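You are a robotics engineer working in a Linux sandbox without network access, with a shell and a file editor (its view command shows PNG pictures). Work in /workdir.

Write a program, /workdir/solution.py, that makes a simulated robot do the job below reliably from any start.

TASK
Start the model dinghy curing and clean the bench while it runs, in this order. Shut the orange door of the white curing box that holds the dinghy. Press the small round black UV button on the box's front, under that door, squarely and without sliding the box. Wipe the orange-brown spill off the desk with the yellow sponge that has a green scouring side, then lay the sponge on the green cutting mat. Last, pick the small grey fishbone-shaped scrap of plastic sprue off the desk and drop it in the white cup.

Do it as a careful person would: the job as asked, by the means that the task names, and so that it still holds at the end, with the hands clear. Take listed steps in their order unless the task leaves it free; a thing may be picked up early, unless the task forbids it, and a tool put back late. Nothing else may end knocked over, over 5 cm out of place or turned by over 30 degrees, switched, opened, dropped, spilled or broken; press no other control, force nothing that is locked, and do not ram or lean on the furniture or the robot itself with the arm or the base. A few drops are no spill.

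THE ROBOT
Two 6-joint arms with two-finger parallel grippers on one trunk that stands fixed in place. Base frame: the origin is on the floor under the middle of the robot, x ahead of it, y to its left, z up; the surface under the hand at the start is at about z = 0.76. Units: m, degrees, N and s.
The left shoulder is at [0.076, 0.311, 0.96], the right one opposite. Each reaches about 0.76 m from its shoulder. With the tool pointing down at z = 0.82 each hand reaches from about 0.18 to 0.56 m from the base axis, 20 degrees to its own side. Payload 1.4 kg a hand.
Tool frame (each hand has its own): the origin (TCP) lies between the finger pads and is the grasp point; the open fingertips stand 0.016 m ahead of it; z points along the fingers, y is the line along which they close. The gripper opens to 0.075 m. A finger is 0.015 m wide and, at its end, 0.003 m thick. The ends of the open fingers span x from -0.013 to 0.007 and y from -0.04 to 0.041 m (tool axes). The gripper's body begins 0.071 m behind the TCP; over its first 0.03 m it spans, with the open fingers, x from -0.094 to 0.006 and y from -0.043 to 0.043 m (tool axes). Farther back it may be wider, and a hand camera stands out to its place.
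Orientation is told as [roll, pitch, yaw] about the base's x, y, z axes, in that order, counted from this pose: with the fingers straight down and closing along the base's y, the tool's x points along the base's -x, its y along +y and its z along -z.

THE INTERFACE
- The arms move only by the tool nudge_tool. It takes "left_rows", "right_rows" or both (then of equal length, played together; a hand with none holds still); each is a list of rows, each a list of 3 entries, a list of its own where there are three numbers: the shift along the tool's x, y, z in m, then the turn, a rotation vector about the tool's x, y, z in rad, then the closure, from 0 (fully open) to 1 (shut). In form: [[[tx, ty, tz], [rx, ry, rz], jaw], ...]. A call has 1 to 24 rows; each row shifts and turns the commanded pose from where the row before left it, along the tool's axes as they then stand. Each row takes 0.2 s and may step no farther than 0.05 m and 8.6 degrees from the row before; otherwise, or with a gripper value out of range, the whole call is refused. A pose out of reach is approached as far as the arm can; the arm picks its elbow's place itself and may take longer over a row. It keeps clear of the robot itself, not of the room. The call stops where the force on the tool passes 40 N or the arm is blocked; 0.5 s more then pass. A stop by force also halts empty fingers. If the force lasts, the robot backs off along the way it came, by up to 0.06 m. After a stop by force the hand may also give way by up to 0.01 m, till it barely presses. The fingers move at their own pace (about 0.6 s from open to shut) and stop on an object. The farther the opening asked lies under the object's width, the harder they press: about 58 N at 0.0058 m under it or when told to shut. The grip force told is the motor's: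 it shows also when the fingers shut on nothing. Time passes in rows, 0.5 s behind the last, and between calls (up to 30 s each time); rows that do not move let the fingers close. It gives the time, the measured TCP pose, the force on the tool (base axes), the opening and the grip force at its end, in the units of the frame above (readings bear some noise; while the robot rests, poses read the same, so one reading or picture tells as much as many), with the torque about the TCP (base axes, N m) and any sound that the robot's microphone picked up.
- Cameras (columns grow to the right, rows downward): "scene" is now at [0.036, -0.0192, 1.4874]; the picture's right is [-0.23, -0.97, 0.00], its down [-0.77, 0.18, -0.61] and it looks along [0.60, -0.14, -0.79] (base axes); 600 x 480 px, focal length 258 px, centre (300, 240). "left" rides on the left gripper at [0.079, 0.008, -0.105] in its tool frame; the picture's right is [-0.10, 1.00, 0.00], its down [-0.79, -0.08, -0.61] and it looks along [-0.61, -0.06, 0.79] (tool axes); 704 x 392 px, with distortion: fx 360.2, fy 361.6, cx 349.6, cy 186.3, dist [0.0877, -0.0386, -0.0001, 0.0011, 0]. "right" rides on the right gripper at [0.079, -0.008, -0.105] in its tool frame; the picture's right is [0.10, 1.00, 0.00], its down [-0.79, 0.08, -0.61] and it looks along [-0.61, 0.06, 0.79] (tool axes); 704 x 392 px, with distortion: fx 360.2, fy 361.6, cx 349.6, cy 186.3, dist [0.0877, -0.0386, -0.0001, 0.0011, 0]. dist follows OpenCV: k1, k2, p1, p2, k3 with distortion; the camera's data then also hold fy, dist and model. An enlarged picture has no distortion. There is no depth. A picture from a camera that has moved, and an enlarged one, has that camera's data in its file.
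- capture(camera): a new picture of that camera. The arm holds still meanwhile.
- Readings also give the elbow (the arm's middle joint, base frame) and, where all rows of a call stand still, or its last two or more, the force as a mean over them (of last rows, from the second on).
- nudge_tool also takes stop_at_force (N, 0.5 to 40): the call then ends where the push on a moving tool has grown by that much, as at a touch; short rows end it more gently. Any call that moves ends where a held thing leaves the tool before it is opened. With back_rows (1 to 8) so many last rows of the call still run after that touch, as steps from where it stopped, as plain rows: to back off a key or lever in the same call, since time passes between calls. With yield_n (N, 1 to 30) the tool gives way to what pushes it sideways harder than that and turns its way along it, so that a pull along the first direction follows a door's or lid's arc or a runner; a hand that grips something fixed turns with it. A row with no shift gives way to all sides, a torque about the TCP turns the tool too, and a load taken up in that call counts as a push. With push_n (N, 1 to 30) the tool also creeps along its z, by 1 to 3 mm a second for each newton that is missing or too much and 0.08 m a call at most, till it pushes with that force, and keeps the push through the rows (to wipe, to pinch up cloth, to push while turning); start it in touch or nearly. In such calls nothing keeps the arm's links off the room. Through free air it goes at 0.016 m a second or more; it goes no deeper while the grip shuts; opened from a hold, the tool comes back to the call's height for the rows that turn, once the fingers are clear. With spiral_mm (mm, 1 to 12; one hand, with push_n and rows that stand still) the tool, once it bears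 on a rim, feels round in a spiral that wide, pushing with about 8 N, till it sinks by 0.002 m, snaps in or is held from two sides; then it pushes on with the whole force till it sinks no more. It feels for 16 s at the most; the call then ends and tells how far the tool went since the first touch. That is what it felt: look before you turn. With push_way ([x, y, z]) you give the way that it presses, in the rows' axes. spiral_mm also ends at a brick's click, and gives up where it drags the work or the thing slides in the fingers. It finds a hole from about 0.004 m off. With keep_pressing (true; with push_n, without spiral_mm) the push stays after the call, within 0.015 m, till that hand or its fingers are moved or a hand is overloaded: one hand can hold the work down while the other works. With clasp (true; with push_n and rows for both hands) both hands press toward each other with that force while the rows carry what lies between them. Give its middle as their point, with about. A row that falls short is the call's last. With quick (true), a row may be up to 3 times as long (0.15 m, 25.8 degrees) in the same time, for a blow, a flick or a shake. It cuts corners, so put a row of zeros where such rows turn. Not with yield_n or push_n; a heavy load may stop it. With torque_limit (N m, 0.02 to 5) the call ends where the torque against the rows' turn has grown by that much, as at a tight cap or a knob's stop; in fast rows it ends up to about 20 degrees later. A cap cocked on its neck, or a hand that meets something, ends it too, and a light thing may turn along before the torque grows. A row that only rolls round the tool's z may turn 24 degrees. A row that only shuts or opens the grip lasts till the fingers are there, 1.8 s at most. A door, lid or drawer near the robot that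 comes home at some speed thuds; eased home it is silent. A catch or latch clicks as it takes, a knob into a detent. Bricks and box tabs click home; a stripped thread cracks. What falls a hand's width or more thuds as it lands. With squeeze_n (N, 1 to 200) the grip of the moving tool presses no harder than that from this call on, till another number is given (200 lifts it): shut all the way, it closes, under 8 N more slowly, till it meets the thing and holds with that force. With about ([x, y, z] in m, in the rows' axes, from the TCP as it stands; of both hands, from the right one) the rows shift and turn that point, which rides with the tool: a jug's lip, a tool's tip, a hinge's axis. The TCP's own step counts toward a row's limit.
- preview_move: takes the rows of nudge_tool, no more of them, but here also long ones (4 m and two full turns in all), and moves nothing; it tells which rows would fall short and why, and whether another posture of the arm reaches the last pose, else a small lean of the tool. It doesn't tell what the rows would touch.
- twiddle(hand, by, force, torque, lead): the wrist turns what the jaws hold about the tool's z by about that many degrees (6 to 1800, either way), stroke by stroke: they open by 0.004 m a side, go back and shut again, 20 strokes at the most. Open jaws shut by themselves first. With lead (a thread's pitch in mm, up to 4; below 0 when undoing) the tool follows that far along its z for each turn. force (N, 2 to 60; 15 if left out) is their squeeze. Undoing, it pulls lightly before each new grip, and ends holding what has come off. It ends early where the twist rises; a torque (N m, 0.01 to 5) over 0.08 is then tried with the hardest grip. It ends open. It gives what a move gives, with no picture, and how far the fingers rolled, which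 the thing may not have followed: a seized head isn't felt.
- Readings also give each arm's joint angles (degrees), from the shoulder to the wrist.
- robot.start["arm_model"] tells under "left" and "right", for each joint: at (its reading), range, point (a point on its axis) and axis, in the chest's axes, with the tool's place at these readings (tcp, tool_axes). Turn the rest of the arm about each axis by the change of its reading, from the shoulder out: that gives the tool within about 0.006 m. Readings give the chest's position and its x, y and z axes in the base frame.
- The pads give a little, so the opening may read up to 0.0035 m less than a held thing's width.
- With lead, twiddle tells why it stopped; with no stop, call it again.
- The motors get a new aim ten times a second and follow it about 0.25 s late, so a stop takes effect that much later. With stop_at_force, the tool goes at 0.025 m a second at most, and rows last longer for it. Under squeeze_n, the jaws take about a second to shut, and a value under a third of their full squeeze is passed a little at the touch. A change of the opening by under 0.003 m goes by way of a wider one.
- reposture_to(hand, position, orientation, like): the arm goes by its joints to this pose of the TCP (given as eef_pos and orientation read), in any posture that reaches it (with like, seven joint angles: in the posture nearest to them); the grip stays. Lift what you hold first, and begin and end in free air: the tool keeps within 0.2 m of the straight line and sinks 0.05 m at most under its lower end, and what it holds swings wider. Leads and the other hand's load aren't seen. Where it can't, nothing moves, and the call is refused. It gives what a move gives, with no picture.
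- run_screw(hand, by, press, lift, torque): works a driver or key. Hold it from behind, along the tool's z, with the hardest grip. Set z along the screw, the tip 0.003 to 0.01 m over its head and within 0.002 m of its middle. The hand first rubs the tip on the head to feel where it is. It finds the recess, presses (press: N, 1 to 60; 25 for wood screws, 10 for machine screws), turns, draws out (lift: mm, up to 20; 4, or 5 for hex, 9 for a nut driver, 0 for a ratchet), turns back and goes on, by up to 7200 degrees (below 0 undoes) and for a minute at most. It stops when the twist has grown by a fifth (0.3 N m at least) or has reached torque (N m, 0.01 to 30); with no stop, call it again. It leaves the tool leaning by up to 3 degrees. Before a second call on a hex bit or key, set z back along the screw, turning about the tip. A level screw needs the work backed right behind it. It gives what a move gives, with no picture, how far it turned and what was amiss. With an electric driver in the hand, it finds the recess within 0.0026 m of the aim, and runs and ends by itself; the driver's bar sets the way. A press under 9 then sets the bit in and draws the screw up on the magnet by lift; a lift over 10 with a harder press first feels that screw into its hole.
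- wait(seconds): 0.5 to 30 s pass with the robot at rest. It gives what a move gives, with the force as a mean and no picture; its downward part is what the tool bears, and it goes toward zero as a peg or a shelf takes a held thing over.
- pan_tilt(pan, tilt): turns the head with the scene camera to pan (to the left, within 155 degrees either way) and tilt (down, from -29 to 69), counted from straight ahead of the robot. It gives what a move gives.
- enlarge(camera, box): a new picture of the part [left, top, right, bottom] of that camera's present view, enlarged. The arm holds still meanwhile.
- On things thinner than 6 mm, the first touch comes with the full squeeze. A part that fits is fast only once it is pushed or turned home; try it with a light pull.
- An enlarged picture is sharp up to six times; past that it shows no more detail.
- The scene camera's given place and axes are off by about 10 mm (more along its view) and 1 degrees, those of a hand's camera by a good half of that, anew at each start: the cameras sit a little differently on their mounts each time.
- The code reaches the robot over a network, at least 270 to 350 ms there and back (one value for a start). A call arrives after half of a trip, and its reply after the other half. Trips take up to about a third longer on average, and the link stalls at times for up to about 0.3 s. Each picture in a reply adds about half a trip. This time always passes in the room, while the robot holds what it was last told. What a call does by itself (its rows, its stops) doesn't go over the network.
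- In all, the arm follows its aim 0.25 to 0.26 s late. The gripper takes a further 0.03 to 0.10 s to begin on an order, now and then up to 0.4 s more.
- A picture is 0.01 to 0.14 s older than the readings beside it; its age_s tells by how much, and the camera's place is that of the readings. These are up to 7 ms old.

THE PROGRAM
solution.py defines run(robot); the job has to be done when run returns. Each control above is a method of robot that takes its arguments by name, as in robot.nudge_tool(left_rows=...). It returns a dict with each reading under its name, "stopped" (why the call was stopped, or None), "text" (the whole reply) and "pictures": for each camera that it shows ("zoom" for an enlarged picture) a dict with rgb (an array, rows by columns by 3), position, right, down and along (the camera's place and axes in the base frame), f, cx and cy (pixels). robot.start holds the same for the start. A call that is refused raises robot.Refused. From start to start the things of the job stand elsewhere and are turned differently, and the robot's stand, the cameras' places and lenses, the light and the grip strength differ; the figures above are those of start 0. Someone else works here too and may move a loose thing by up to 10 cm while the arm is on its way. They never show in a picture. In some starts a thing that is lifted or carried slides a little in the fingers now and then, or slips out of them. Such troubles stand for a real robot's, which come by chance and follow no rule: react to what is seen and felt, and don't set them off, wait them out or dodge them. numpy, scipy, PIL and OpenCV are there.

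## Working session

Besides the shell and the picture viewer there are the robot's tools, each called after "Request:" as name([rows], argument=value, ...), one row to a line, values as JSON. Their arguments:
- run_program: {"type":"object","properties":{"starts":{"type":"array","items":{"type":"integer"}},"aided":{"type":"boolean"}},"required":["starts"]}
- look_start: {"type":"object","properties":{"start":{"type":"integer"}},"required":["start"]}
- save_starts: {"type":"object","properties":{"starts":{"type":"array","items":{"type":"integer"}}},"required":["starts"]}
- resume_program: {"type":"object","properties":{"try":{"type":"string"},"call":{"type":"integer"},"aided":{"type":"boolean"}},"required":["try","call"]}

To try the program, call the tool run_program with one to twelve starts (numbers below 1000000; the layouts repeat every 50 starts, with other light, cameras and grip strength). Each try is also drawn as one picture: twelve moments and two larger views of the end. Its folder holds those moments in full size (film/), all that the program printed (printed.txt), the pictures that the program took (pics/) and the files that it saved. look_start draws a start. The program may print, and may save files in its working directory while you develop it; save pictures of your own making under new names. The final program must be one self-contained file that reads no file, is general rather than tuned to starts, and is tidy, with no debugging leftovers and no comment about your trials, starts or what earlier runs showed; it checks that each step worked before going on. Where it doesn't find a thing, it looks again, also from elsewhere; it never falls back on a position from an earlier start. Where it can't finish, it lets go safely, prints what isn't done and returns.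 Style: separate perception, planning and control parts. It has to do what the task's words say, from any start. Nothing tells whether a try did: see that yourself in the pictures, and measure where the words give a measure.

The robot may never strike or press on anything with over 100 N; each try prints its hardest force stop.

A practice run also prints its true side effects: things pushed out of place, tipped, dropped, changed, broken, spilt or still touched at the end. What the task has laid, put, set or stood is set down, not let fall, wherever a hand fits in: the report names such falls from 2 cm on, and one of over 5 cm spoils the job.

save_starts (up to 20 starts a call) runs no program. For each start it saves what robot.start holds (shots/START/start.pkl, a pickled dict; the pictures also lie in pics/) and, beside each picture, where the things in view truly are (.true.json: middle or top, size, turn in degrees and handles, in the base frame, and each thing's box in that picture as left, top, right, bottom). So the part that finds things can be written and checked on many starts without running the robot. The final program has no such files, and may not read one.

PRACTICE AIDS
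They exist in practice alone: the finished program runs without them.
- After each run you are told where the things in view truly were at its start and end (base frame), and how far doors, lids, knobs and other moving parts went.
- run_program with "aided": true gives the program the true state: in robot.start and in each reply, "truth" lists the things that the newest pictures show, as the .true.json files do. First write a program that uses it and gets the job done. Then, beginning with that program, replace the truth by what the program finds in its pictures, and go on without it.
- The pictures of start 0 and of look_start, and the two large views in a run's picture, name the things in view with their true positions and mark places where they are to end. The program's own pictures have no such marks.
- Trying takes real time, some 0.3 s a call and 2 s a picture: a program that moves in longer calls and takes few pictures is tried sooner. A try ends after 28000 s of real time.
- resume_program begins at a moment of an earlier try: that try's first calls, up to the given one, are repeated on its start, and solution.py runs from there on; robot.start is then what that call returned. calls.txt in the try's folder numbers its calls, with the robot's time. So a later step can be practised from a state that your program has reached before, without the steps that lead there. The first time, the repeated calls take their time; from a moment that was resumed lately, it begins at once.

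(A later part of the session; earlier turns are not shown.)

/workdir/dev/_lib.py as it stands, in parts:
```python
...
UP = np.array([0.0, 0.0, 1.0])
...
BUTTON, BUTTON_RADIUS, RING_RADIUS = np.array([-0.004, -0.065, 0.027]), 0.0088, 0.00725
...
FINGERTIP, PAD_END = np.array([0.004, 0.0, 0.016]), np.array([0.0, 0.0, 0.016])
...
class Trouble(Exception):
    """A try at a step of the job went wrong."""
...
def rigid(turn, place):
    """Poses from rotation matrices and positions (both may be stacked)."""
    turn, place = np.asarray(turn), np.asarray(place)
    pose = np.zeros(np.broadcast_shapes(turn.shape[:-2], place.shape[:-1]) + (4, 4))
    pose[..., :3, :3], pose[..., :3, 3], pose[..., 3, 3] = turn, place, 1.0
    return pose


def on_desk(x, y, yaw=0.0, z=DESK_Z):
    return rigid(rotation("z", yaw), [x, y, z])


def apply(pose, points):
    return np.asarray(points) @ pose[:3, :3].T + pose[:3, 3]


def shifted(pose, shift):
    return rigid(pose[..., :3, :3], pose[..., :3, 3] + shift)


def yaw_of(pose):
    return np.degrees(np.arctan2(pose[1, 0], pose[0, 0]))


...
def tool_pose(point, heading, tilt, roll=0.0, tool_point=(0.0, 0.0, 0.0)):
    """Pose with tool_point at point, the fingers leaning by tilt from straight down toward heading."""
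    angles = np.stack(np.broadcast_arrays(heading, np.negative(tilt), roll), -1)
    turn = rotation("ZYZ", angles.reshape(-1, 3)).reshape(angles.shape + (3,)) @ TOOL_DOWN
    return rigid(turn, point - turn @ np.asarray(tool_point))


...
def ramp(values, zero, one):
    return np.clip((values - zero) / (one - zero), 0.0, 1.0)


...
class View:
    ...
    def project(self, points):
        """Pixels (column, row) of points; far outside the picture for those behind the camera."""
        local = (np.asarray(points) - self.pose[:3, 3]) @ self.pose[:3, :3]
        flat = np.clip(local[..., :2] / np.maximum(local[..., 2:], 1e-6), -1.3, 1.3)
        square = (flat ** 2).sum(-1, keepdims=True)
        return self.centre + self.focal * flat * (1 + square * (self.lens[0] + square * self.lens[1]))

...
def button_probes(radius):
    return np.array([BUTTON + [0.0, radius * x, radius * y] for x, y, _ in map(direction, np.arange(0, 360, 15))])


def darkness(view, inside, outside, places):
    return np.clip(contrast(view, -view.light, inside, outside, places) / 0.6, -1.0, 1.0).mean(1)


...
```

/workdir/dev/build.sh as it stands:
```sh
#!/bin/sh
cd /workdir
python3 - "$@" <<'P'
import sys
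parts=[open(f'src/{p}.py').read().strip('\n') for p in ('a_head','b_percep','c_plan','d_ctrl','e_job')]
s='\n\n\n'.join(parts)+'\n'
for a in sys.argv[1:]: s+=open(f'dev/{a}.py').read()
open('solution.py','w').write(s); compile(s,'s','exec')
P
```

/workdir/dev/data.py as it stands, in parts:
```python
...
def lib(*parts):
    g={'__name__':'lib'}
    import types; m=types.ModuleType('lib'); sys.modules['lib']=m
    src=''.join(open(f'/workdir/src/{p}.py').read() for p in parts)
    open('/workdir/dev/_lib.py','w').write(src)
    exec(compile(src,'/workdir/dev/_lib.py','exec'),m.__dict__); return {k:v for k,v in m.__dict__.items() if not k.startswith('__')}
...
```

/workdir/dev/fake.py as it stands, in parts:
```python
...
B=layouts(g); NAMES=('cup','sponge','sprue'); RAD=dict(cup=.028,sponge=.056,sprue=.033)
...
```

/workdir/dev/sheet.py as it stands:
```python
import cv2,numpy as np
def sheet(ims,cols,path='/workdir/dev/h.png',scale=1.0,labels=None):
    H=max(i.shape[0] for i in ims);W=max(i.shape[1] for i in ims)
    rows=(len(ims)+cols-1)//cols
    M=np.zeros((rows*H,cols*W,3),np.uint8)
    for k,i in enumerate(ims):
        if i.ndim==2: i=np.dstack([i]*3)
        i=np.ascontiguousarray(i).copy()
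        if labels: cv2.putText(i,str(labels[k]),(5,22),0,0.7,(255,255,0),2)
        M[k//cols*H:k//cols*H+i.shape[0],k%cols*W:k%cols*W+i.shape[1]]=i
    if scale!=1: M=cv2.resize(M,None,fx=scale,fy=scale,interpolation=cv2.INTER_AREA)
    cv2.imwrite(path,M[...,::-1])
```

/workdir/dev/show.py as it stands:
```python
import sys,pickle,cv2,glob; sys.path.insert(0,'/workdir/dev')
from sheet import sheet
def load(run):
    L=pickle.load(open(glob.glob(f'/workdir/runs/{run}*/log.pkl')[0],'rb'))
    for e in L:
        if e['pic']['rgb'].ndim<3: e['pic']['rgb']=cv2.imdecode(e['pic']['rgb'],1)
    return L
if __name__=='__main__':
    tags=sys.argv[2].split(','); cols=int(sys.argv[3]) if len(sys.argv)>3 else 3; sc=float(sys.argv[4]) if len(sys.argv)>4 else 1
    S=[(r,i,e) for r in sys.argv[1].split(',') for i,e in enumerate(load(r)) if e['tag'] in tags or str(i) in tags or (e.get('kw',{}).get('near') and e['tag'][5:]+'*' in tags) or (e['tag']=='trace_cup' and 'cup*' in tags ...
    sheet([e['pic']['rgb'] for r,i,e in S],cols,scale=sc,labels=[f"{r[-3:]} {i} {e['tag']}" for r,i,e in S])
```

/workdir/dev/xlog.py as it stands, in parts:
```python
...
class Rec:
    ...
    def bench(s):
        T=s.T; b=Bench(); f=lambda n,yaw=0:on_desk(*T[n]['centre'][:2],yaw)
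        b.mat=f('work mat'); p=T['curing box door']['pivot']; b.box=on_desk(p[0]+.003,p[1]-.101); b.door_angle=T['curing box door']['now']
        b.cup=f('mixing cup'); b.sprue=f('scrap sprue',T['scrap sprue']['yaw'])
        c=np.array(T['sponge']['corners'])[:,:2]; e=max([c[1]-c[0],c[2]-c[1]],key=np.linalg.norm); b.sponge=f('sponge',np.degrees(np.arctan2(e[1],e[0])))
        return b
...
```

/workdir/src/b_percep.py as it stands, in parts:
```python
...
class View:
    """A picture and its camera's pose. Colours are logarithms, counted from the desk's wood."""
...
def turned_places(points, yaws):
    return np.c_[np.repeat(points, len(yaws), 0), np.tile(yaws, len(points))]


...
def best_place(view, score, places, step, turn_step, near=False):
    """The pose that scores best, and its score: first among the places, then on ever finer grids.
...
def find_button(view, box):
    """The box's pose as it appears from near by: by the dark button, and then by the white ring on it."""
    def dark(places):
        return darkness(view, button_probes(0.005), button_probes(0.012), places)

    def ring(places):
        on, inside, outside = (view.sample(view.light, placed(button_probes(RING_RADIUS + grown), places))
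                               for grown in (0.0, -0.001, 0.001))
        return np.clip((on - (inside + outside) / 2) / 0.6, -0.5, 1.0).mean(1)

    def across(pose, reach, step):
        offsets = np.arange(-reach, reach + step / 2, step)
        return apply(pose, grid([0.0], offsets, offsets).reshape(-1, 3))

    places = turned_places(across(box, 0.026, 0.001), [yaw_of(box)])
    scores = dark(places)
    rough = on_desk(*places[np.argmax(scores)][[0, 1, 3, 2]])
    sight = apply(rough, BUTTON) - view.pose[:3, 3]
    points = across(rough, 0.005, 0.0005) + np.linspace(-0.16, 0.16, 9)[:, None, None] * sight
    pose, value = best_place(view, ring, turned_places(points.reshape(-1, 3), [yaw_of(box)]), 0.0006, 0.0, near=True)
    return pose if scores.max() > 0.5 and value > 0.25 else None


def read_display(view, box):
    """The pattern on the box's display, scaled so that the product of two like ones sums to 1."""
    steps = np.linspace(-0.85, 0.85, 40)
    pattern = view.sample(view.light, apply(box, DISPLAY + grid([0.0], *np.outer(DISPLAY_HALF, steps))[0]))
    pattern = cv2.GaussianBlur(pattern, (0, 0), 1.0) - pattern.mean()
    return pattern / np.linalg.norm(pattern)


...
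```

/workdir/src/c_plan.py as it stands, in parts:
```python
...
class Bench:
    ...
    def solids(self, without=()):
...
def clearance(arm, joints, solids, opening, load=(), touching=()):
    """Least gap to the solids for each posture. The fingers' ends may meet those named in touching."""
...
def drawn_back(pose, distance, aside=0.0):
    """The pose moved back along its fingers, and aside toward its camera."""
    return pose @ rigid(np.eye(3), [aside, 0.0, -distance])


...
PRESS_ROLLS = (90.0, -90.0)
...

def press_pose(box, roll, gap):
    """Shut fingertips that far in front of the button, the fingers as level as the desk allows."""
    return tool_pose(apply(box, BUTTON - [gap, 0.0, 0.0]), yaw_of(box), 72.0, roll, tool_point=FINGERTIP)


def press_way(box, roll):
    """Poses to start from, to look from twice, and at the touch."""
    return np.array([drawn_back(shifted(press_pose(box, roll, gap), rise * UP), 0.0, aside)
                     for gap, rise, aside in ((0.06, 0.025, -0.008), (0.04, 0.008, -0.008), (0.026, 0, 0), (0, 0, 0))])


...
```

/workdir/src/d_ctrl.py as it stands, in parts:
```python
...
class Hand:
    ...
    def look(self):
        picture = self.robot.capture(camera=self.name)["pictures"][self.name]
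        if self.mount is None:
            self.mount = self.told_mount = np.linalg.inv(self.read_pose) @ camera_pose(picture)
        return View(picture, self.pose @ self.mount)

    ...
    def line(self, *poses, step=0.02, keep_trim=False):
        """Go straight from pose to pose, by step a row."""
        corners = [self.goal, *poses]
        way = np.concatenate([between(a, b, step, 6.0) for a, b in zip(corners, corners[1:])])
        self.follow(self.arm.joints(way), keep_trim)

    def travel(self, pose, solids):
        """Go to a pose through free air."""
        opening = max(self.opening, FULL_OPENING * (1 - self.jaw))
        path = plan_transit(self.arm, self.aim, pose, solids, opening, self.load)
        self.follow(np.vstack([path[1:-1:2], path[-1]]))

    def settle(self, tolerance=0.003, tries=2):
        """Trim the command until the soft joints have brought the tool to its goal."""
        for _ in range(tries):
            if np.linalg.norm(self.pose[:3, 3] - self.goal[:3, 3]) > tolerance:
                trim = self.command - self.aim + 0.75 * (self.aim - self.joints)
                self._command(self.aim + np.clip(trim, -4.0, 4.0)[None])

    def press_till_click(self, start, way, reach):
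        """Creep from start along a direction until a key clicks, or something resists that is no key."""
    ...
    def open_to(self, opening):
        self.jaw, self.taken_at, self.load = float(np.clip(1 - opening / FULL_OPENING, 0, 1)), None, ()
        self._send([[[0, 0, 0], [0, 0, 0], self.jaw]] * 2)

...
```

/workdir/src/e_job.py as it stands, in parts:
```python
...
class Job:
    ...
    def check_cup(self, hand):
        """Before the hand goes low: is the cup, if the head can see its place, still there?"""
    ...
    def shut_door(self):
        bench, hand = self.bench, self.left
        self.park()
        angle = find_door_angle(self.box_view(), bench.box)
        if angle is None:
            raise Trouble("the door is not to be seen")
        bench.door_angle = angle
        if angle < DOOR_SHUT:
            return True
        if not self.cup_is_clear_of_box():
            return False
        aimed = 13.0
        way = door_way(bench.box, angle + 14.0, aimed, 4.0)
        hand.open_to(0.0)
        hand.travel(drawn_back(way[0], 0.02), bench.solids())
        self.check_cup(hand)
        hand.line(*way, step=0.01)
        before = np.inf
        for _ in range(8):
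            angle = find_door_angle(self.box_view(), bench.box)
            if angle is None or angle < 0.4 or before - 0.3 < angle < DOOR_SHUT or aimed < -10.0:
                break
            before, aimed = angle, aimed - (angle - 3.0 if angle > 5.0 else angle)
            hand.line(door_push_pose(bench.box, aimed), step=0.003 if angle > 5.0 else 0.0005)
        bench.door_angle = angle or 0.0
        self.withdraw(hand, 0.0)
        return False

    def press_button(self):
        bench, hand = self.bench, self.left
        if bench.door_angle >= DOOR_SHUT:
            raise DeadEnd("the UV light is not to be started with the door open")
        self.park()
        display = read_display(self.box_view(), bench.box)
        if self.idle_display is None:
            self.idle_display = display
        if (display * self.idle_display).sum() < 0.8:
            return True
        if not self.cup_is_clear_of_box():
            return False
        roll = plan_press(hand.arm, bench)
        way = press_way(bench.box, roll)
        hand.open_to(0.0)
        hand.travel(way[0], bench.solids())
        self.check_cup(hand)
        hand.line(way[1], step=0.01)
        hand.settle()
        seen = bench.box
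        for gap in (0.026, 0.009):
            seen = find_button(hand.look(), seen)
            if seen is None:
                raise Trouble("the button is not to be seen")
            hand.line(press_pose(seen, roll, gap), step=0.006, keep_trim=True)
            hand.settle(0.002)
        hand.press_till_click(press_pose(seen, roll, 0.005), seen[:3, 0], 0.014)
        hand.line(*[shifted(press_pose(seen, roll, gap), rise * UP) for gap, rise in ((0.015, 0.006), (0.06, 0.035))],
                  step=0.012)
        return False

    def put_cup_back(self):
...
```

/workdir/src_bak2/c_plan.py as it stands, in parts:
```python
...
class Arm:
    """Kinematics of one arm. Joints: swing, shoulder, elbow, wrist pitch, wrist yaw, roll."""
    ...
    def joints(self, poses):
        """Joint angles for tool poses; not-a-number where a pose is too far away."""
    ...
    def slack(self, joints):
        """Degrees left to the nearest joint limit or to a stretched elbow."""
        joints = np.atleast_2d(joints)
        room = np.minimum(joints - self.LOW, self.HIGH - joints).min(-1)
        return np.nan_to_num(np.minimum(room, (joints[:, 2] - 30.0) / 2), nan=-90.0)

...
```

View /workdir/dev/h.png

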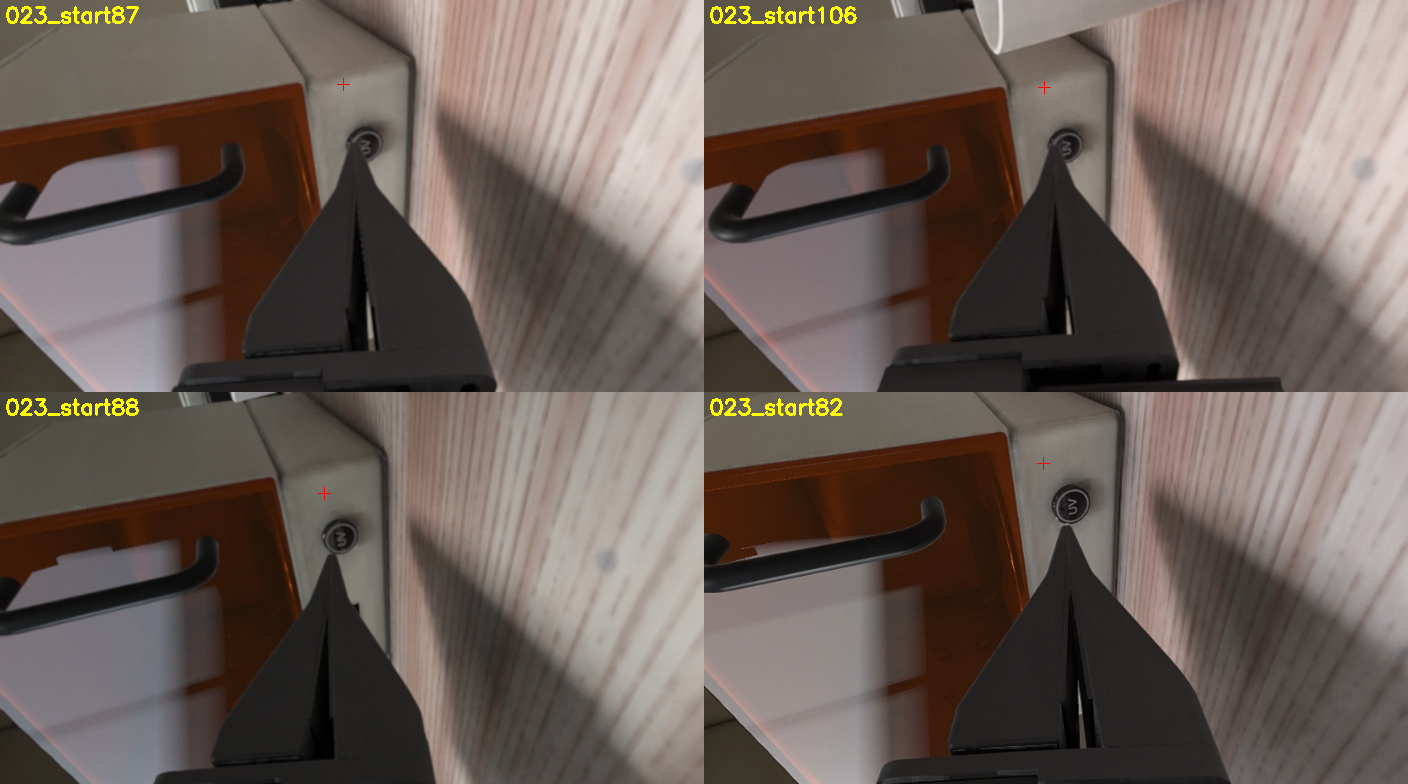

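```bash
cd /workdir; cat > dev/r10.py <<'P'
import sys; sys.path.insert(0,'/workdir/dev')
from show import *
from data import *
g=lib('a_head','b_percep'); globals().update(g)
for d in sorted(glob.glob('runs/0[12]*_start*')):
    r=d.split('/')[1]
    if r<'014' or not glob.glob(d+'/log.pkl'): continue
    L=pickle.load(open(d+'/log.pkl','rb')); E=[e for e in L if e['tag']=='find_button'][:2]
    if not E: continue
    box=E[0]['args'][0]; side=np.sign((E[0]['pose'][:3,3]-apply(box,BUTTON))[1])
    print(r,'box',(box[:2,3]*1e3).round(),'cam side',side,[None if e['result'] is None else ((e['result']-e['args'][0])[:3,3]*1e3).round(1) for e in E])
P
python3 dev/r10.py
```

```text
014_start66 box [661. 130.] cam side -1.0 [array([-11.9,  13.2,  -0.4]), array([-9.3, -3.4,  0.1])]
014_start68 box [646. 218.] cam side -1.0 [array([-7.1,  4.7,  3.3]), array([-11.2,  -5.3,   1.7])]
014_start69 box [655. 175.] cam side -1.0 [array([-15.2,  14.1,  -1.6]), array([-9.7, -3.3,  0.7])]
018_start70 box [645. 167.] cam side -1.0 [array([-0.9,  2.2,  1.1]), array([-0.6, -0.3, -0.3])]
018_start72 box [604. 183.] cam side -1.0 [array([2.4, 4.2, 0.6]), array([-0.4,  0.8,  0.2])]
018_start73 box [648. 216.] cam side -1.0 [array([-2.3,  7.5, -2. ]), array([ 0.6,  0.6, -0.4])]
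018_start74 box [696. 224.] cam side -1.0 [array([-2.7,  9.1,  2.5]), array([ 1.4,  1.3, -0.1])]
018_start77 box [651. 111.] cam side -1.0 [array([-11.4,  14.6,  -4.3]), array([-2.1, -1.9,  0.3])]
020_start71 box [696. 180.] cam side -1.0 [array([-4.3,  3.7, -0.6]), array([-1. , -0.6,  0.2])]
020_start75 box [694. 167.] cam side -1.0 [array([-0.3,  8.2, -5.3]), array([-0.1, -0.4, -0.1])]
020_start76 box [605. 127.] cam side -1.0 [array([-8. ,  8.2, -0.9]), array([1.6, 0.8, 0.9])]
020_start77 box [651. 110.] cam side -1.0 [array([-10.4,  14. ,  -4.1]), array([-1.1, -0.8,  0.7])]
020_start78 box [657. 217.] cam side -1.0 [array([-5.1,  6.9, -1. ]), array([ 1.9,  1.2, -0.9])]
020_start79 box [656. 178.] cam side -1.0 [array([-12.9,  11.7,  -5.5]), array([ 1.4,  1.2, -0.4])]
020_start80 box [609. 169.] cam side -1.0 [array([-4.8, 11.5, -7.6]), array([-1. , -0.5, -0.2])]
020_start81 box [640. 171.] cam side -1.0 [array([-5. ,  2.6, -0.3]), array([-0.3, -1. ,  0.8])]
020_start83 box [698. 215.] cam side -1.0 [array([ 4. ,  2.2, -6.1]), array([-0.6, -0.3,  0.1])]
020_start84 box [602. 174.] cam side -1.0 [array([-5.6,  7.9, -6.1]), array([-0.9, -0.7,  0.1])]
020_start85 box [663. 173.] cam side -1.0 [array([-3.1,  6.5,  4.5]), array([-0.4,  0.4, -1.5])]
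023_start100 box [710. 111.] cam side -1.0 [array([-5.5, 10.4, -4. ]), array([-1.4, -1. ,  0.1])]
023_start102 box [648. 182.] cam side -1.0 [array([-6.1,  8.6, -4.3]), array([ 0.5,  0.3, -0.8])]
023_start104 box [641. 185.] cam side -1.0 [array([ 5.9, -2.4, -7.5]), array([-1.4, -2.7,  0.7])]
023_start106 box [655. 188.] cam side -1.0 [None, None]
023_start107 box [606. 136.] cam side -1.0 [array([-9.9, 10.7, -1.4]), array([ 0. ,  0. , -0.3])]
023_start109 box [648. 176.] cam side -1.0 [array([-4.5,  4.7,  2.6]), array([-0.2,  1.4, -1.3])]
023_start111 box [655. 119.] cam side -1.0 [array([-5.7,  7.1, -1.6]), array([ 0.5,  0.7, -0.4])]
023_start82 box [661. 157.] cam side -1.0 [array([-10.1,  17.1,  -8.2]), array([-1.5, -0.4, -0. ])]
023_start86 box [705. 187.] cam side -1.0 [array([-4.4,  6.9,  2.3]), array([1.1, 0.8, 0.8])]
023_start87 box [658. 156.] cam side -1.0 [None, None]
023_start88 box [651. 174.] cam side -1.0 [array([-12.6,  18. ,  -2.3]), array([-0.7, -0.3, -0.2])]
023_start89 box [659. 130.] cam side -1.0 [array([-7.3, 13.1,  1.9]), array([0.3, 0.3, 0.9])]
```

```bash
cd /workdir; python3 - <<'P'
def sub(path,a,b,n=1):
    s=open(path).read(); assert s.count(a)>=1,(path,a); open(path,'w').write(s.replace(a,b) if n==0 else s.replace(a,b,n))
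sub('src/b_percep.py','''    places = turned_places(across(box, 0.026, 0.001), [yaw_of(box)])
    scores = dark(places)
    rough = on_desk(*places[np.argmax(scores)][[0, 1, 3, 2]])
    sight = apply(rough, BUTTON) - view.pose[:3, 3]
    points = across(rough, 0.005, 0.0005) + np.linspace(-0.16, 0.16, 9)[:, None, None] * sight
    pose, value = best_place(view, ring, turned_places(points.reshape(-1, 3), [yaw_of(box)]), 0.0006, 0.0, near=True)
    return pose if scores.max() > 0.5 and value > 0.25 else None
''','''    places, found = across(box, 0.04, 0.001), []
    scores = dark(turned_places(places, [yaw_of(box)]))
    while len(found) < 3 and scores.max() > 0.5:
        rough = rigid(box[:3, :3], places[np.argmax(scores)])
        scores[np.linalg.norm(places - rough[:3, 3], axis=1) < 0.008] = 0.0
        sight = apply(rough, BUTTON) - view.pose[:3, 3]
        points = (across(rough, 0.005, 0.0005) + np.linspace(-0.2, 0.2, 11)[:, None, None] * sight).reshape(-1, 3)
        found.append(best_place(view, ring, turned_places(points, [yaw_of(box)]), 0.0006, 0.0, near=True))
    pose, value = max(found, key=lambda match: match[1], default=(None, 0.0))
    return pose if value > 0.25 else None
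''')
P
cat > dev/r11.py <<'P'
import sys; sys.path.insert(0,'/workdir/dev')
from show import *
from data import *
g=lib('a_head','b_percep'); globals().update(g); M=sys.modules['lib']
b0=M.best_place; SC=[]
def bp(*a,**k): r=b0(*a,**k); SC.append((round(float(r[1]),2),r[0])); return r
M.best_place=bp
for d in sorted(glob.glob('runs/02*_start*')):
    r=d.split('/')[1]
    if not glob.glob(d+'/log.pkl'): continue
    E=[e for e in load(r) if e['tag']=='find_button'][:2]; out=[]
    for e in E:
        SC.clear(); p=find_button(View(e['pic'],e['pose']),e['args'][0])
        other=[s for s,q in SC if p is None or np.linalg.norm((q-p)[:3,3])>.006]
        out.append('%s best %.2f other %s'%(None if p is None else ((p-(e['result'] if e['result'] is not None else e['args'][0]))[:3,3]*1e3).round(1),max(s for s,q in SC),max(other,default=None)))
    print(r,' | '.join(out))
P
python3 dev/r11.py
```

```text
020_start71 [0. 0. 0.] best 0.73 other 0.35 | [0. 0. 0.] best 0.75 other 0.36
020_start75 [0. 0. 0.] best 0.62 other 0.31 | [0. 0. 0.] best 0.67 other 0.32
020_start76 [-0.6 -0.3  0.2] best 0.58 other 0.33 | [0. 0. 0.] best 0.72 other 0.13
020_start77 [0. 0. 0.] best 0.95 other 0.19 | [-0.4 -0.2  0.1] best 0.96 other 0.15
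020_start78 [0. 0. 0.] best 0.79 other 0.36 | [-0.8 -0.4  0.2] best 0.85 other 0.4
020_start79 [0. 0. 0.] best 0.71 other 0.37 | [0. 0. 0.] best 0.81 other 0.36
020_start80 [0. 0. 0.] best 0.78 other 0.41 | [0. 0. 0.] best 0.88 other 0.39
020_start81 [ 1.6  0.8 -0.3] best 0.89 other 0.39 | [0. 0. 0.] best 0.93 other 0.35
020_start82 
020_start83 [0. 0. 0.] best 0.73 other 0.36 | [0. 0. 0.] best 0.86 other 0.32
020_start84 [0. 0. 0.] best 0.78 other 0.38 | [ 0.2  0.1 -0.1] best 0.87 other 0.34
020_start85 [0. 0. 0.] best 0.76 other 0.36 | [-0.2 -0.1  0.1] best 0.76 other 0.37
023_start100 [0. 0. 0.] best 0.91 other 0.39 | [ 0.6  0.4 -0.1] best 0.94 other 0.18
023_start102 [ 0.4  0.2 -0.1] best 0.89 other 0.43 | [-0.   0.  -0.1] best 0.93 other 0.36
023_start104 [0. 0. 0.] best 0.62 other 0.28 | [-0.2 -0.1  0. ] best 0.73 other 0.35
023_start106 [-14.8  25.7  -3.9] best 0.38 other 0.15 | [-13.9  25.8  -4. ] best 0.38 other 0.19
023_start107 [0. 0. 0.] best 0.81 other 0.38 | [-0.4 -0.2  0.1] best 0.90 other 0.41
023_start109 [-0.6 -0.3  0.1] best 0.66 other 0.33 | [0. 0. 0.] best 0.70 other 0.33
023_start111 [ 0.  -0.1 -0. ] best 0.80 other 0.41 | [-0.8 -0.5  0.1] best 0.87 other 0.37
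023_start82 [0. 0. 0.] best 0.91 other 0.17 | [ 1.4  0.7 -0.4] best 0.97 other 0.38
023_start86 [-0.2 -0.1  0.1] best 0.75 other 0.35 | [0. 0. 0.] best 0.84 other 0.36
023_start87 [-11.1  27.2  -4.3] best 0.32 other 0.11 | [-12.7  26.8  -3.5] best 0.35 other 0.11
023_start88 [0. 0. 0.] best 0.57 other 0.32 | [-0.4 -0.2  0.1] best 0.70 other 0.12
023_start89 [0. 0. 0.] best 0.72 other 0.36 | [0. 0. 0.] best 0.82 other 0.37
```

```bash
cd /workdir; cat > dev/r11.py <<'P'
import sys; sys.path.insert(0,'/workdir/dev')
from show import *
from data import *
g=lib('a_head','b_percep'); globals().update(g); M=sys.modules['lib']
b0=M.best_place; SC=[]
def bp(v,*a,**k):
    r=b0(v,*a,**k); pl=np.array([[*r[0][:3,3],yaw_of(r[0])]]); SC.append((round(float(r[1]),2),r[0],darkness(v,button_probes(.005),button_probes(.012),pl)[0])); return r
M.best_place=bp
T=[];F=[]
for d in sorted(glob.glob('runs/02*_start*')+glob.glob('runs/018_start*')):
    r=d.split('/')[1]
    if not glob.glob(d+'/log.pkl'): continue
    E=[e for e in load(r) if e['tag']=='find_button'][:2]; out=[]
    for e in E:
        SC.clear(); p=find_button(View(e['pic'],e['pose']),e['args'][0])
        for s,q,dk in SC: (F if p is None or np.linalg.norm((q-p)[:3,3])>.006 else T).append((s,round(float(dk),2)))
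print('true',sorted(T)[:14],sorted(T,key=lambda t:t[1])[:8]); print('false',sorted(F)[-10:],sorted(F,key=lambda t:t[1])[-10:])
P
python3 dev/r11.py
```

```text
true [(0.26, 0.8), (0.32, 0.8), (0.35, 0.81), (0.38, 0.8), (0.38, 0.81), (0.57, 0.98), (0.58, 0.99), (0.62, 1.0), (0.62, 1.0), (0.66, 0.99), (0.67, 0.96), (0.7, 0.97), (0.7, 0.99), (0.71, 0.99)] [(0.26, 0.8), (0.38, 0.8), (0.32, 0.8), (0.38, 0.81), (0.35, 0.81), (0.96, 0.94), (0.97, 0.95), (0.67, 0.96)]
false [(0.4, 0.87), (0.4, 0.89), (0.4, 0.93), (0.4, 0.93), (0.4, 0.96), (0.41, 0.86), (0.41, 0.87), (0.41, 0.91), (0.41, 0.95), (0.43, 0.86)] [(0.28, 0.92), (0.4, 0.93), (0.4, 0.93), (0.32, 0.93), (0.38, 0.93), (0.38, 0.94), (0.41, 0.95), (0.4, 0.96), (0.36, 0.97), (0.38, 1.0)]
```

```bash
cd /workdir; python3 - <<'P'
def sub(path,a,b,n=1):
    s=open(path).read(); assert s.count(a)>=1,(path,a); open(path,'w').write(s.replace(a,b) if n==0 else s.replace(a,b,n))
s=open('src/b_percep.py').read(); a=s.index('    places, found = across(box'); b=s.index('def read_display')
open('src/b_percep.py','w').write(s[:a]+'''    places = across(box, 0.04, 0.001)
    scores = dark(turned_places(places, [yaw_of(box)]))
    rough = rigid(box[:3, :3], places[np.argmax(scores)])
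    sight = apply(rough, BUTTON) - view.pose[:3, 3]
    points = across(rough, 0.005, 0.0005) + np.linspace(-0.2, 0.2, 11)[:, None, None] * sight
    pose, value = best_place(view, ring, turned_places(points.reshape(-1, 3), [yaw_of(box)]), 0.0006, 0.0, near=True)
    return pose if scores.max() > 0.6 and value > 0.3 else None


'''+s[b:])
sub('src/c_plan.py','''def press_pose(box, roll, gap):
    """Shut fingertips that far in front of the button, the fingers as level as the desk allows."""
    return tool_pose(apply(box, BUTTON - [gap, 0.0, 0.0]), yaw_of(box), 72.0, roll, tool_point=FINGERTIP)


def press_way(box, roll):
    """Poses to start from, to look from twice, and at the touch."""
    return np.array([drawn_back(shifted(press_pose(box, roll, gap), rise * UP), 0.0, aside)
                     for gap, rise, aside in ((0.06, 0.025, -0.008), (0.04, 0.008, -0.008), (0.026, 0, 0), (0, 0, 0))])
''','''def press_pose(box, roll, gap, rise=0.0, aside=0.0):
    """Shut fingertips that far in front of the button, the fingers as level as the desk allows."""
    pose = tool_pose(apply(box, BUTTON + [-gap, 0.0, rise]), yaw_of(box), 72.0, roll, tool_point=FINGERTIP)
    return drawn_back(pose, 0.0, aside)


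def button_views(box, roll):
    """Poses to look at the button from, with the fingers well beside it in the picture."""
    return [press_pose(box, roll, 0.046, 0.012, aside) for aside in (-0.02, -0.04, 0.0)]


def press_way(box, roll):
    """Poses to start from, to look from twice, and at the touch."""
    return np.array([press_pose(box, roll, 0.065, 0.025, -0.015), button_views(box, roll)[0],
                     press_pose(box, roll, 0.026), press_pose(box, roll, 0.0)])
''')
sub('src/e_job.py','''        way = press_way(bench.box, roll)
        hand.open_to(0.0)
        hand.travel(way[0], bench.solids())
        self.check_cup(hand)
        hand.line(way[1], step=0.01)
        hand.settle()
        seen = bench.box
        for gap in (0.026, 0.009):
            seen = find_button(hand.look(), seen)
            if seen is None:
                raise Trouble("the button is not to be seen")
            hand.line(press_pose(seen, roll, gap), step=0.006, keep_trim=True)
            hand.settle(0.002)
        hand.press_till_click(press_pose(seen, roll, 0.005), seen[:3, 0], 0.014)
        hand.line(*[shifted(press_pose(seen, roll, gap), rise * UP) for gap, rise in ((0.015, 0.006), (0.06, 0.035))],
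                  step=0.012)
        return False
''','''        hand.open_to(0.0)
        hand.travel(press_way(bench.box, roll)[0], bench.solids())
        self.check_cup(hand)
        seen = self.sight_button(hand, button_views(bench.box, roll), bench.box)
        seen = self.sight_button(hand, [press_pose(seen, roll, 0.026, aside=aside) for aside in (0.0, -0.008)], seen)
        hand.line(press_pose(seen, roll, 0.009), step=0.006, keep_trim=True)
        hand.settle(0.002)
        hand.press_till_click(press_pose(seen, roll, 0.005), seen[:3, 0], 0.014)
        hand.line(press_pose(seen, roll, 0.015, 0.006), press_pose(seen, roll, 0.06, 0.035), step=0.012)
        return False

    def sight_button(self, hand, poses, box):
        """Look from one pose after the other until the button shows. Tells where the box appears to the hand."""
        for pose in poses:
            hand.line(pose, step=0.008, keep_trim=True)
            hand.settle(0.002)
            seen = find_button(hand.look(), box)
            if seen is not None:
                return seen
        raise Trouble("the button is not to be seen")
''')
P
export OMP_NUM_THREADS=1 OPENBLAS_NUM_THREADS=1; python3 dev/fake.py 'range(40)' 0 0 | cut -c1-250; python3 - <<'P'
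import sys; sys.path.insert(0,'/workdir/dev')
from fake import *
for i in (0,2,7,8):
    b=replace(B[i],door_angle=0.0,cup=None); arm=Arm(1)
    for roll in PRESS_ROLLS:
        W=np.array(list(press_way(b.box,roll))+button_views(b.box,roll)); J=arm.joints(W)
        print(b.box[:2,3],roll,arm.slack(J).round(),[(s.name,(clearance(arm,J,[s],0.0)*1e3).round()) for s in b.solids() if s.name in('handle','desk')])
P
```

```text
40 of 40 time [229. 264.] cpu [1. 5.]
[0.7  0.12] 90.0 [20. 21. 20. 21. 21. 21. 20.] [('desk', array([36., 23., 11., 11., 23., 23., 23.])), ('handle', array([44., 45., 36., 22., 45., 58., 38.]))]
[0.7  0.12] -90.0 [28. 24. 22. 17. 24. 21. 26.] [('desk', array([36., 23., 11., 11., 23., 23., 23.])), ('handle', array([39., 36., 32., 15., 36., 42., 36.]))]
[0.65 0.17] 90.0 [21. 22. 21. 22. 22. 22. 21.] [('desk', array([36., 23., 11., 11., 23., 23., 23.])), ('handle', array([44., 45., 36., 22., 45., 58., 38.]))]
[0.65 0.17] -90.0 [37. 36. 35. 31. 36. 34. 36.] [('desk', array([36., 23., 11., 11., 23., 23., 23.])), ('handle', array([39., 36., 32., 15., 36., 42., 36.]))]
[0.6  0.12] 90.0 [17. 18. 18. 18. 18. 18. 17.] [('desk', array([36., 23., 11., 11., 23., 23., 23.])), ('handle', array([44., 45., 36., 22., 45., 58., 38.]))]
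[0.6  0.12] -90.0 [40. 37. 36. 33. 37. 35. 37.] [('desk', array([36., 23., 11., 11., 23., 23., 23.])), ('handle', array([39., 36., 32., 15., 36., 42., 36.]))]
[0.7  0.22] 90.0 [24. 25. 24. 24. 25. 26. 24.] [('desk', array([36., 23., 11., 11., 23., 23., 23.])), ('handle', array([44., 45., 36., 22., 45., 58., 38.]))]
[0.7  0.22] -90.0 [37. 33. 31. 27. 33. 32. 35.] [('desk', array([36., 23., 11., 11., 23., 23., 23.])), ('handle', array([39., 36., 32., 15., 36., 42., 36.]))]
```

```bash
cd /workdir; cat > dev/r12.py <<'P'
import sys; sys.path.insert(0,'/workdir/dev')
from show import *
import re,numpy as np
from collections import defaultdict
S=defaultdict(list); SCO=defaultdict(list)
for d in sorted(sum([glob.glob('runs/%s_start*'%p) for p in sys.argv[1].split(',')],[])):
    if not glob.glob(d+'/log.pkl'): continue
    L=pickle.load(open(d+'/log.pkl','rb'))
    for e in L:
        near=e['tag']=='trace_cup' or e.get('kw',{}).get('near')
        if near and e['args'][1]>0.02 and e['result'] is not None:
            S[e['tag']].append((np.linalg.norm(e['result'][:2,3]-e['args'][0][:2])*1e3,(e['result'][2,3]-.76)*1e3,d[5:]))
    for l in open(d+'/log.txt'):
        m=re.match(r' #\d+ t\d+ (\S+) (None|\[.*\] -?\d+) (-?\d\.\d+)$',l.strip('\n'))
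        if m: SCO[(m[1],m[2]=='None')].append((float(m[3]),d[5:]))
for k,v in S.items():
    a=np.array([x[:2] for x in v]); print(k,len(v),'xy',np.percentile(a[:,0],[50,90,100]).round(),'z',np.percentile(a[:,1],[0,50,100]).round(),[(round(x[0]),x[2]) for x in sorted(v)[-3:]])
for (k,none),v in sorted(SCO.items()):
    v=sorted(v); print(k,'MISS' if none else 'hit',len(v),v[-3:] if none else v[:3],'median',v[len(v)//2][0])
P
python3 dev/r12.py 020,023
```

```text
trace_cup 55 xy [ 5. 10. 59.] z [-5.  1. 13.] [(16, '023_start87'), (21, '023_start106'), (59, '020_start78')]
find_sponge 23 xy [ 5. 10. 14.] z [-2.  1. 15.] [(10, '023_start82'), (10, '023_start100'), (14, '023_start106')]
find_sprue 24 xy [ 6. 16. 19.] z [-5. -2.  2.] [(17, '023_start82'), (19, '023_start87'), (19, '023_start106')]
_cup* hit 89 [(0.5, '023_start89'), (0.55, '020_start84'), (0.58, '020_start83')] median 0.7
_cup* MISS 4 [(0.12, '020_start79'), (0.2, '020_start85'), (0.29, '020_start75')] median 0.2
box hit 48 [(0.35, '020_start75'), (0.41, '023_start102'), (0.44, '020_start77')] median 0.69
button hit 44 [(0.57, '020_start76'), (0.57, '023_start88'), (0.62, '020_start75')] median 0.81
button MISS 16 [(0.13, '023_start106'), (0.13, '023_start87'), (0.13, '023_start87')] median 0.11
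cup hit 325 [(0.53, '020_start83'), (0.59, '023_start109'), (0.63, '020_start78')] median 0.84
cup MISS 14 [(0.43, '020_start79'), (0.44, '020_start84'), (0.46, '023_start102')] median 0.34
sponge hit 207 [(0.5, '023_start107'), (0.51, '023_start107'), (0.51, '023_start107')] median 0.87
sponge* hit 46 [(0.85, '023_start100'), (0.85, '023_start100'), (0.87, '023_start109')] median 0.94
sprue hit 184 [(0.08, '020_start75'), (0.08, '020_start76'), (0.08, '020_start76')] median 0.09
sprue MISS 69 [(0.04, '023_start109'), (0.04, '023_start87'), (0.04, '023_start89')] median 0.03
sprue* hit 48 [(0.07, '023_start82'), (0.08, '023_start82'), (0.09, '020_start75')] median 0.1
sprue* MISS 1 [(0.01, '020_start77')] median 0.01
```

```bash
cd /workdir; grep -h " sponge " runs/023_start107/log.txt | cut -c1-80; for d in runs/02[03]_start*; do echo -n "${d##*start}:"; grep " sponge " $d/log.txt | awk '{print $NF}' | sort | head -1 | tr '\n' ' '; done; python3 - <<'P'
import sys; sys.path.insert(0,'/workdir/dev')
from show import *
from data import *
g=lib('a_head','b_percep'); globals().update(g)
L=load('023_start107'); E=[e for e in L if e['tag']=='find_sponge' and not e['kw']]
ims=[]
for e in (E[0],E[-1]):
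    v=View(e['pic'],e['pose']); p=v.project(e['result'][:3,3]).astype(int)
    green = ramp(v.green, 0.15, 0.4) * ramp(v.green + 2.8 * v.blue, 0.05, -0.1)
    c=lambda im: cv2.resize(im[max(p[1]-70,0):p[1]+50,max(p[0]-70,0):p[0]+70],None,fx=2.5,fy=2.5)
    ims+=[c(v.rgb),c((green*255).astype(np.uint8))]
    q=v.project(e['result'][:3,3]+.032*UP).astype(int); print(v.light[q[1],q[0]],v.green[q[1],q[0]],v.blue[q[1],q[0]])
sheet(ims,4)
P
```

```text
 #7 t43 sponge [313.3 -58.1 760. ] -72 0.86
 #17 t73 sponge [313.3 -58.1 760. ] -72 0.86
 #24 t114 sponge [313.3 -58.1 760. ] -72 0.86
 #32 t172 sponge [ 416.3 -266.1  760. ] 1 0.51
 #36 t172 sponge [ 416.3 -266.1  760. ] 1 0.51
 #45 t224 sponge [ 416.1 -265.8  760. ] 1 0.50
71:0.80 75:0.80 76:0.54 77:0.54 78:0.79 79:0.80 80:0.77 81:0.87 82:83:0.85 84:0.80 85:0.83 100:0.86 102:0.87 104:0.79 106:0.84 107:0.50 109:0.56 111:0.84 82:0.77 86:0.80 87:0.52 88:0.86 89:0.54 -0.80972147 0.5834341 -0.33191842
-0.9462886 0.5208568 -0.29740524
```

View /workdir/dev/h.png

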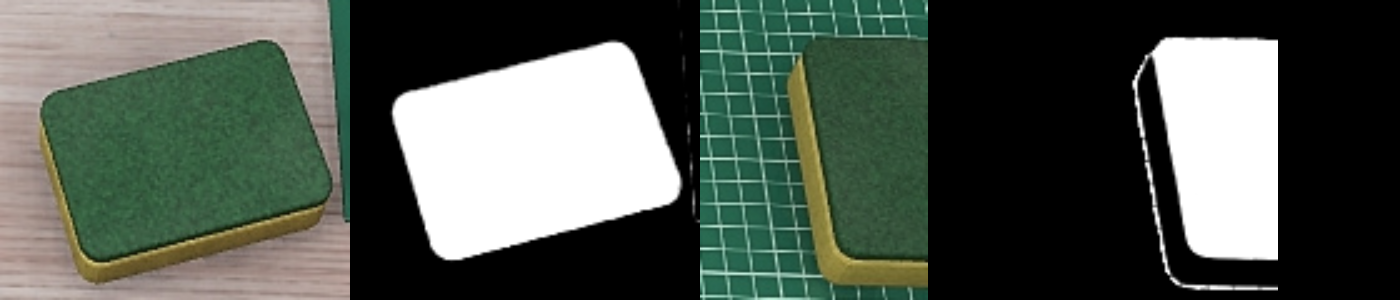

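```bash
cd /workdir; dev/build.sh harness full
```

```text
(no output)
```

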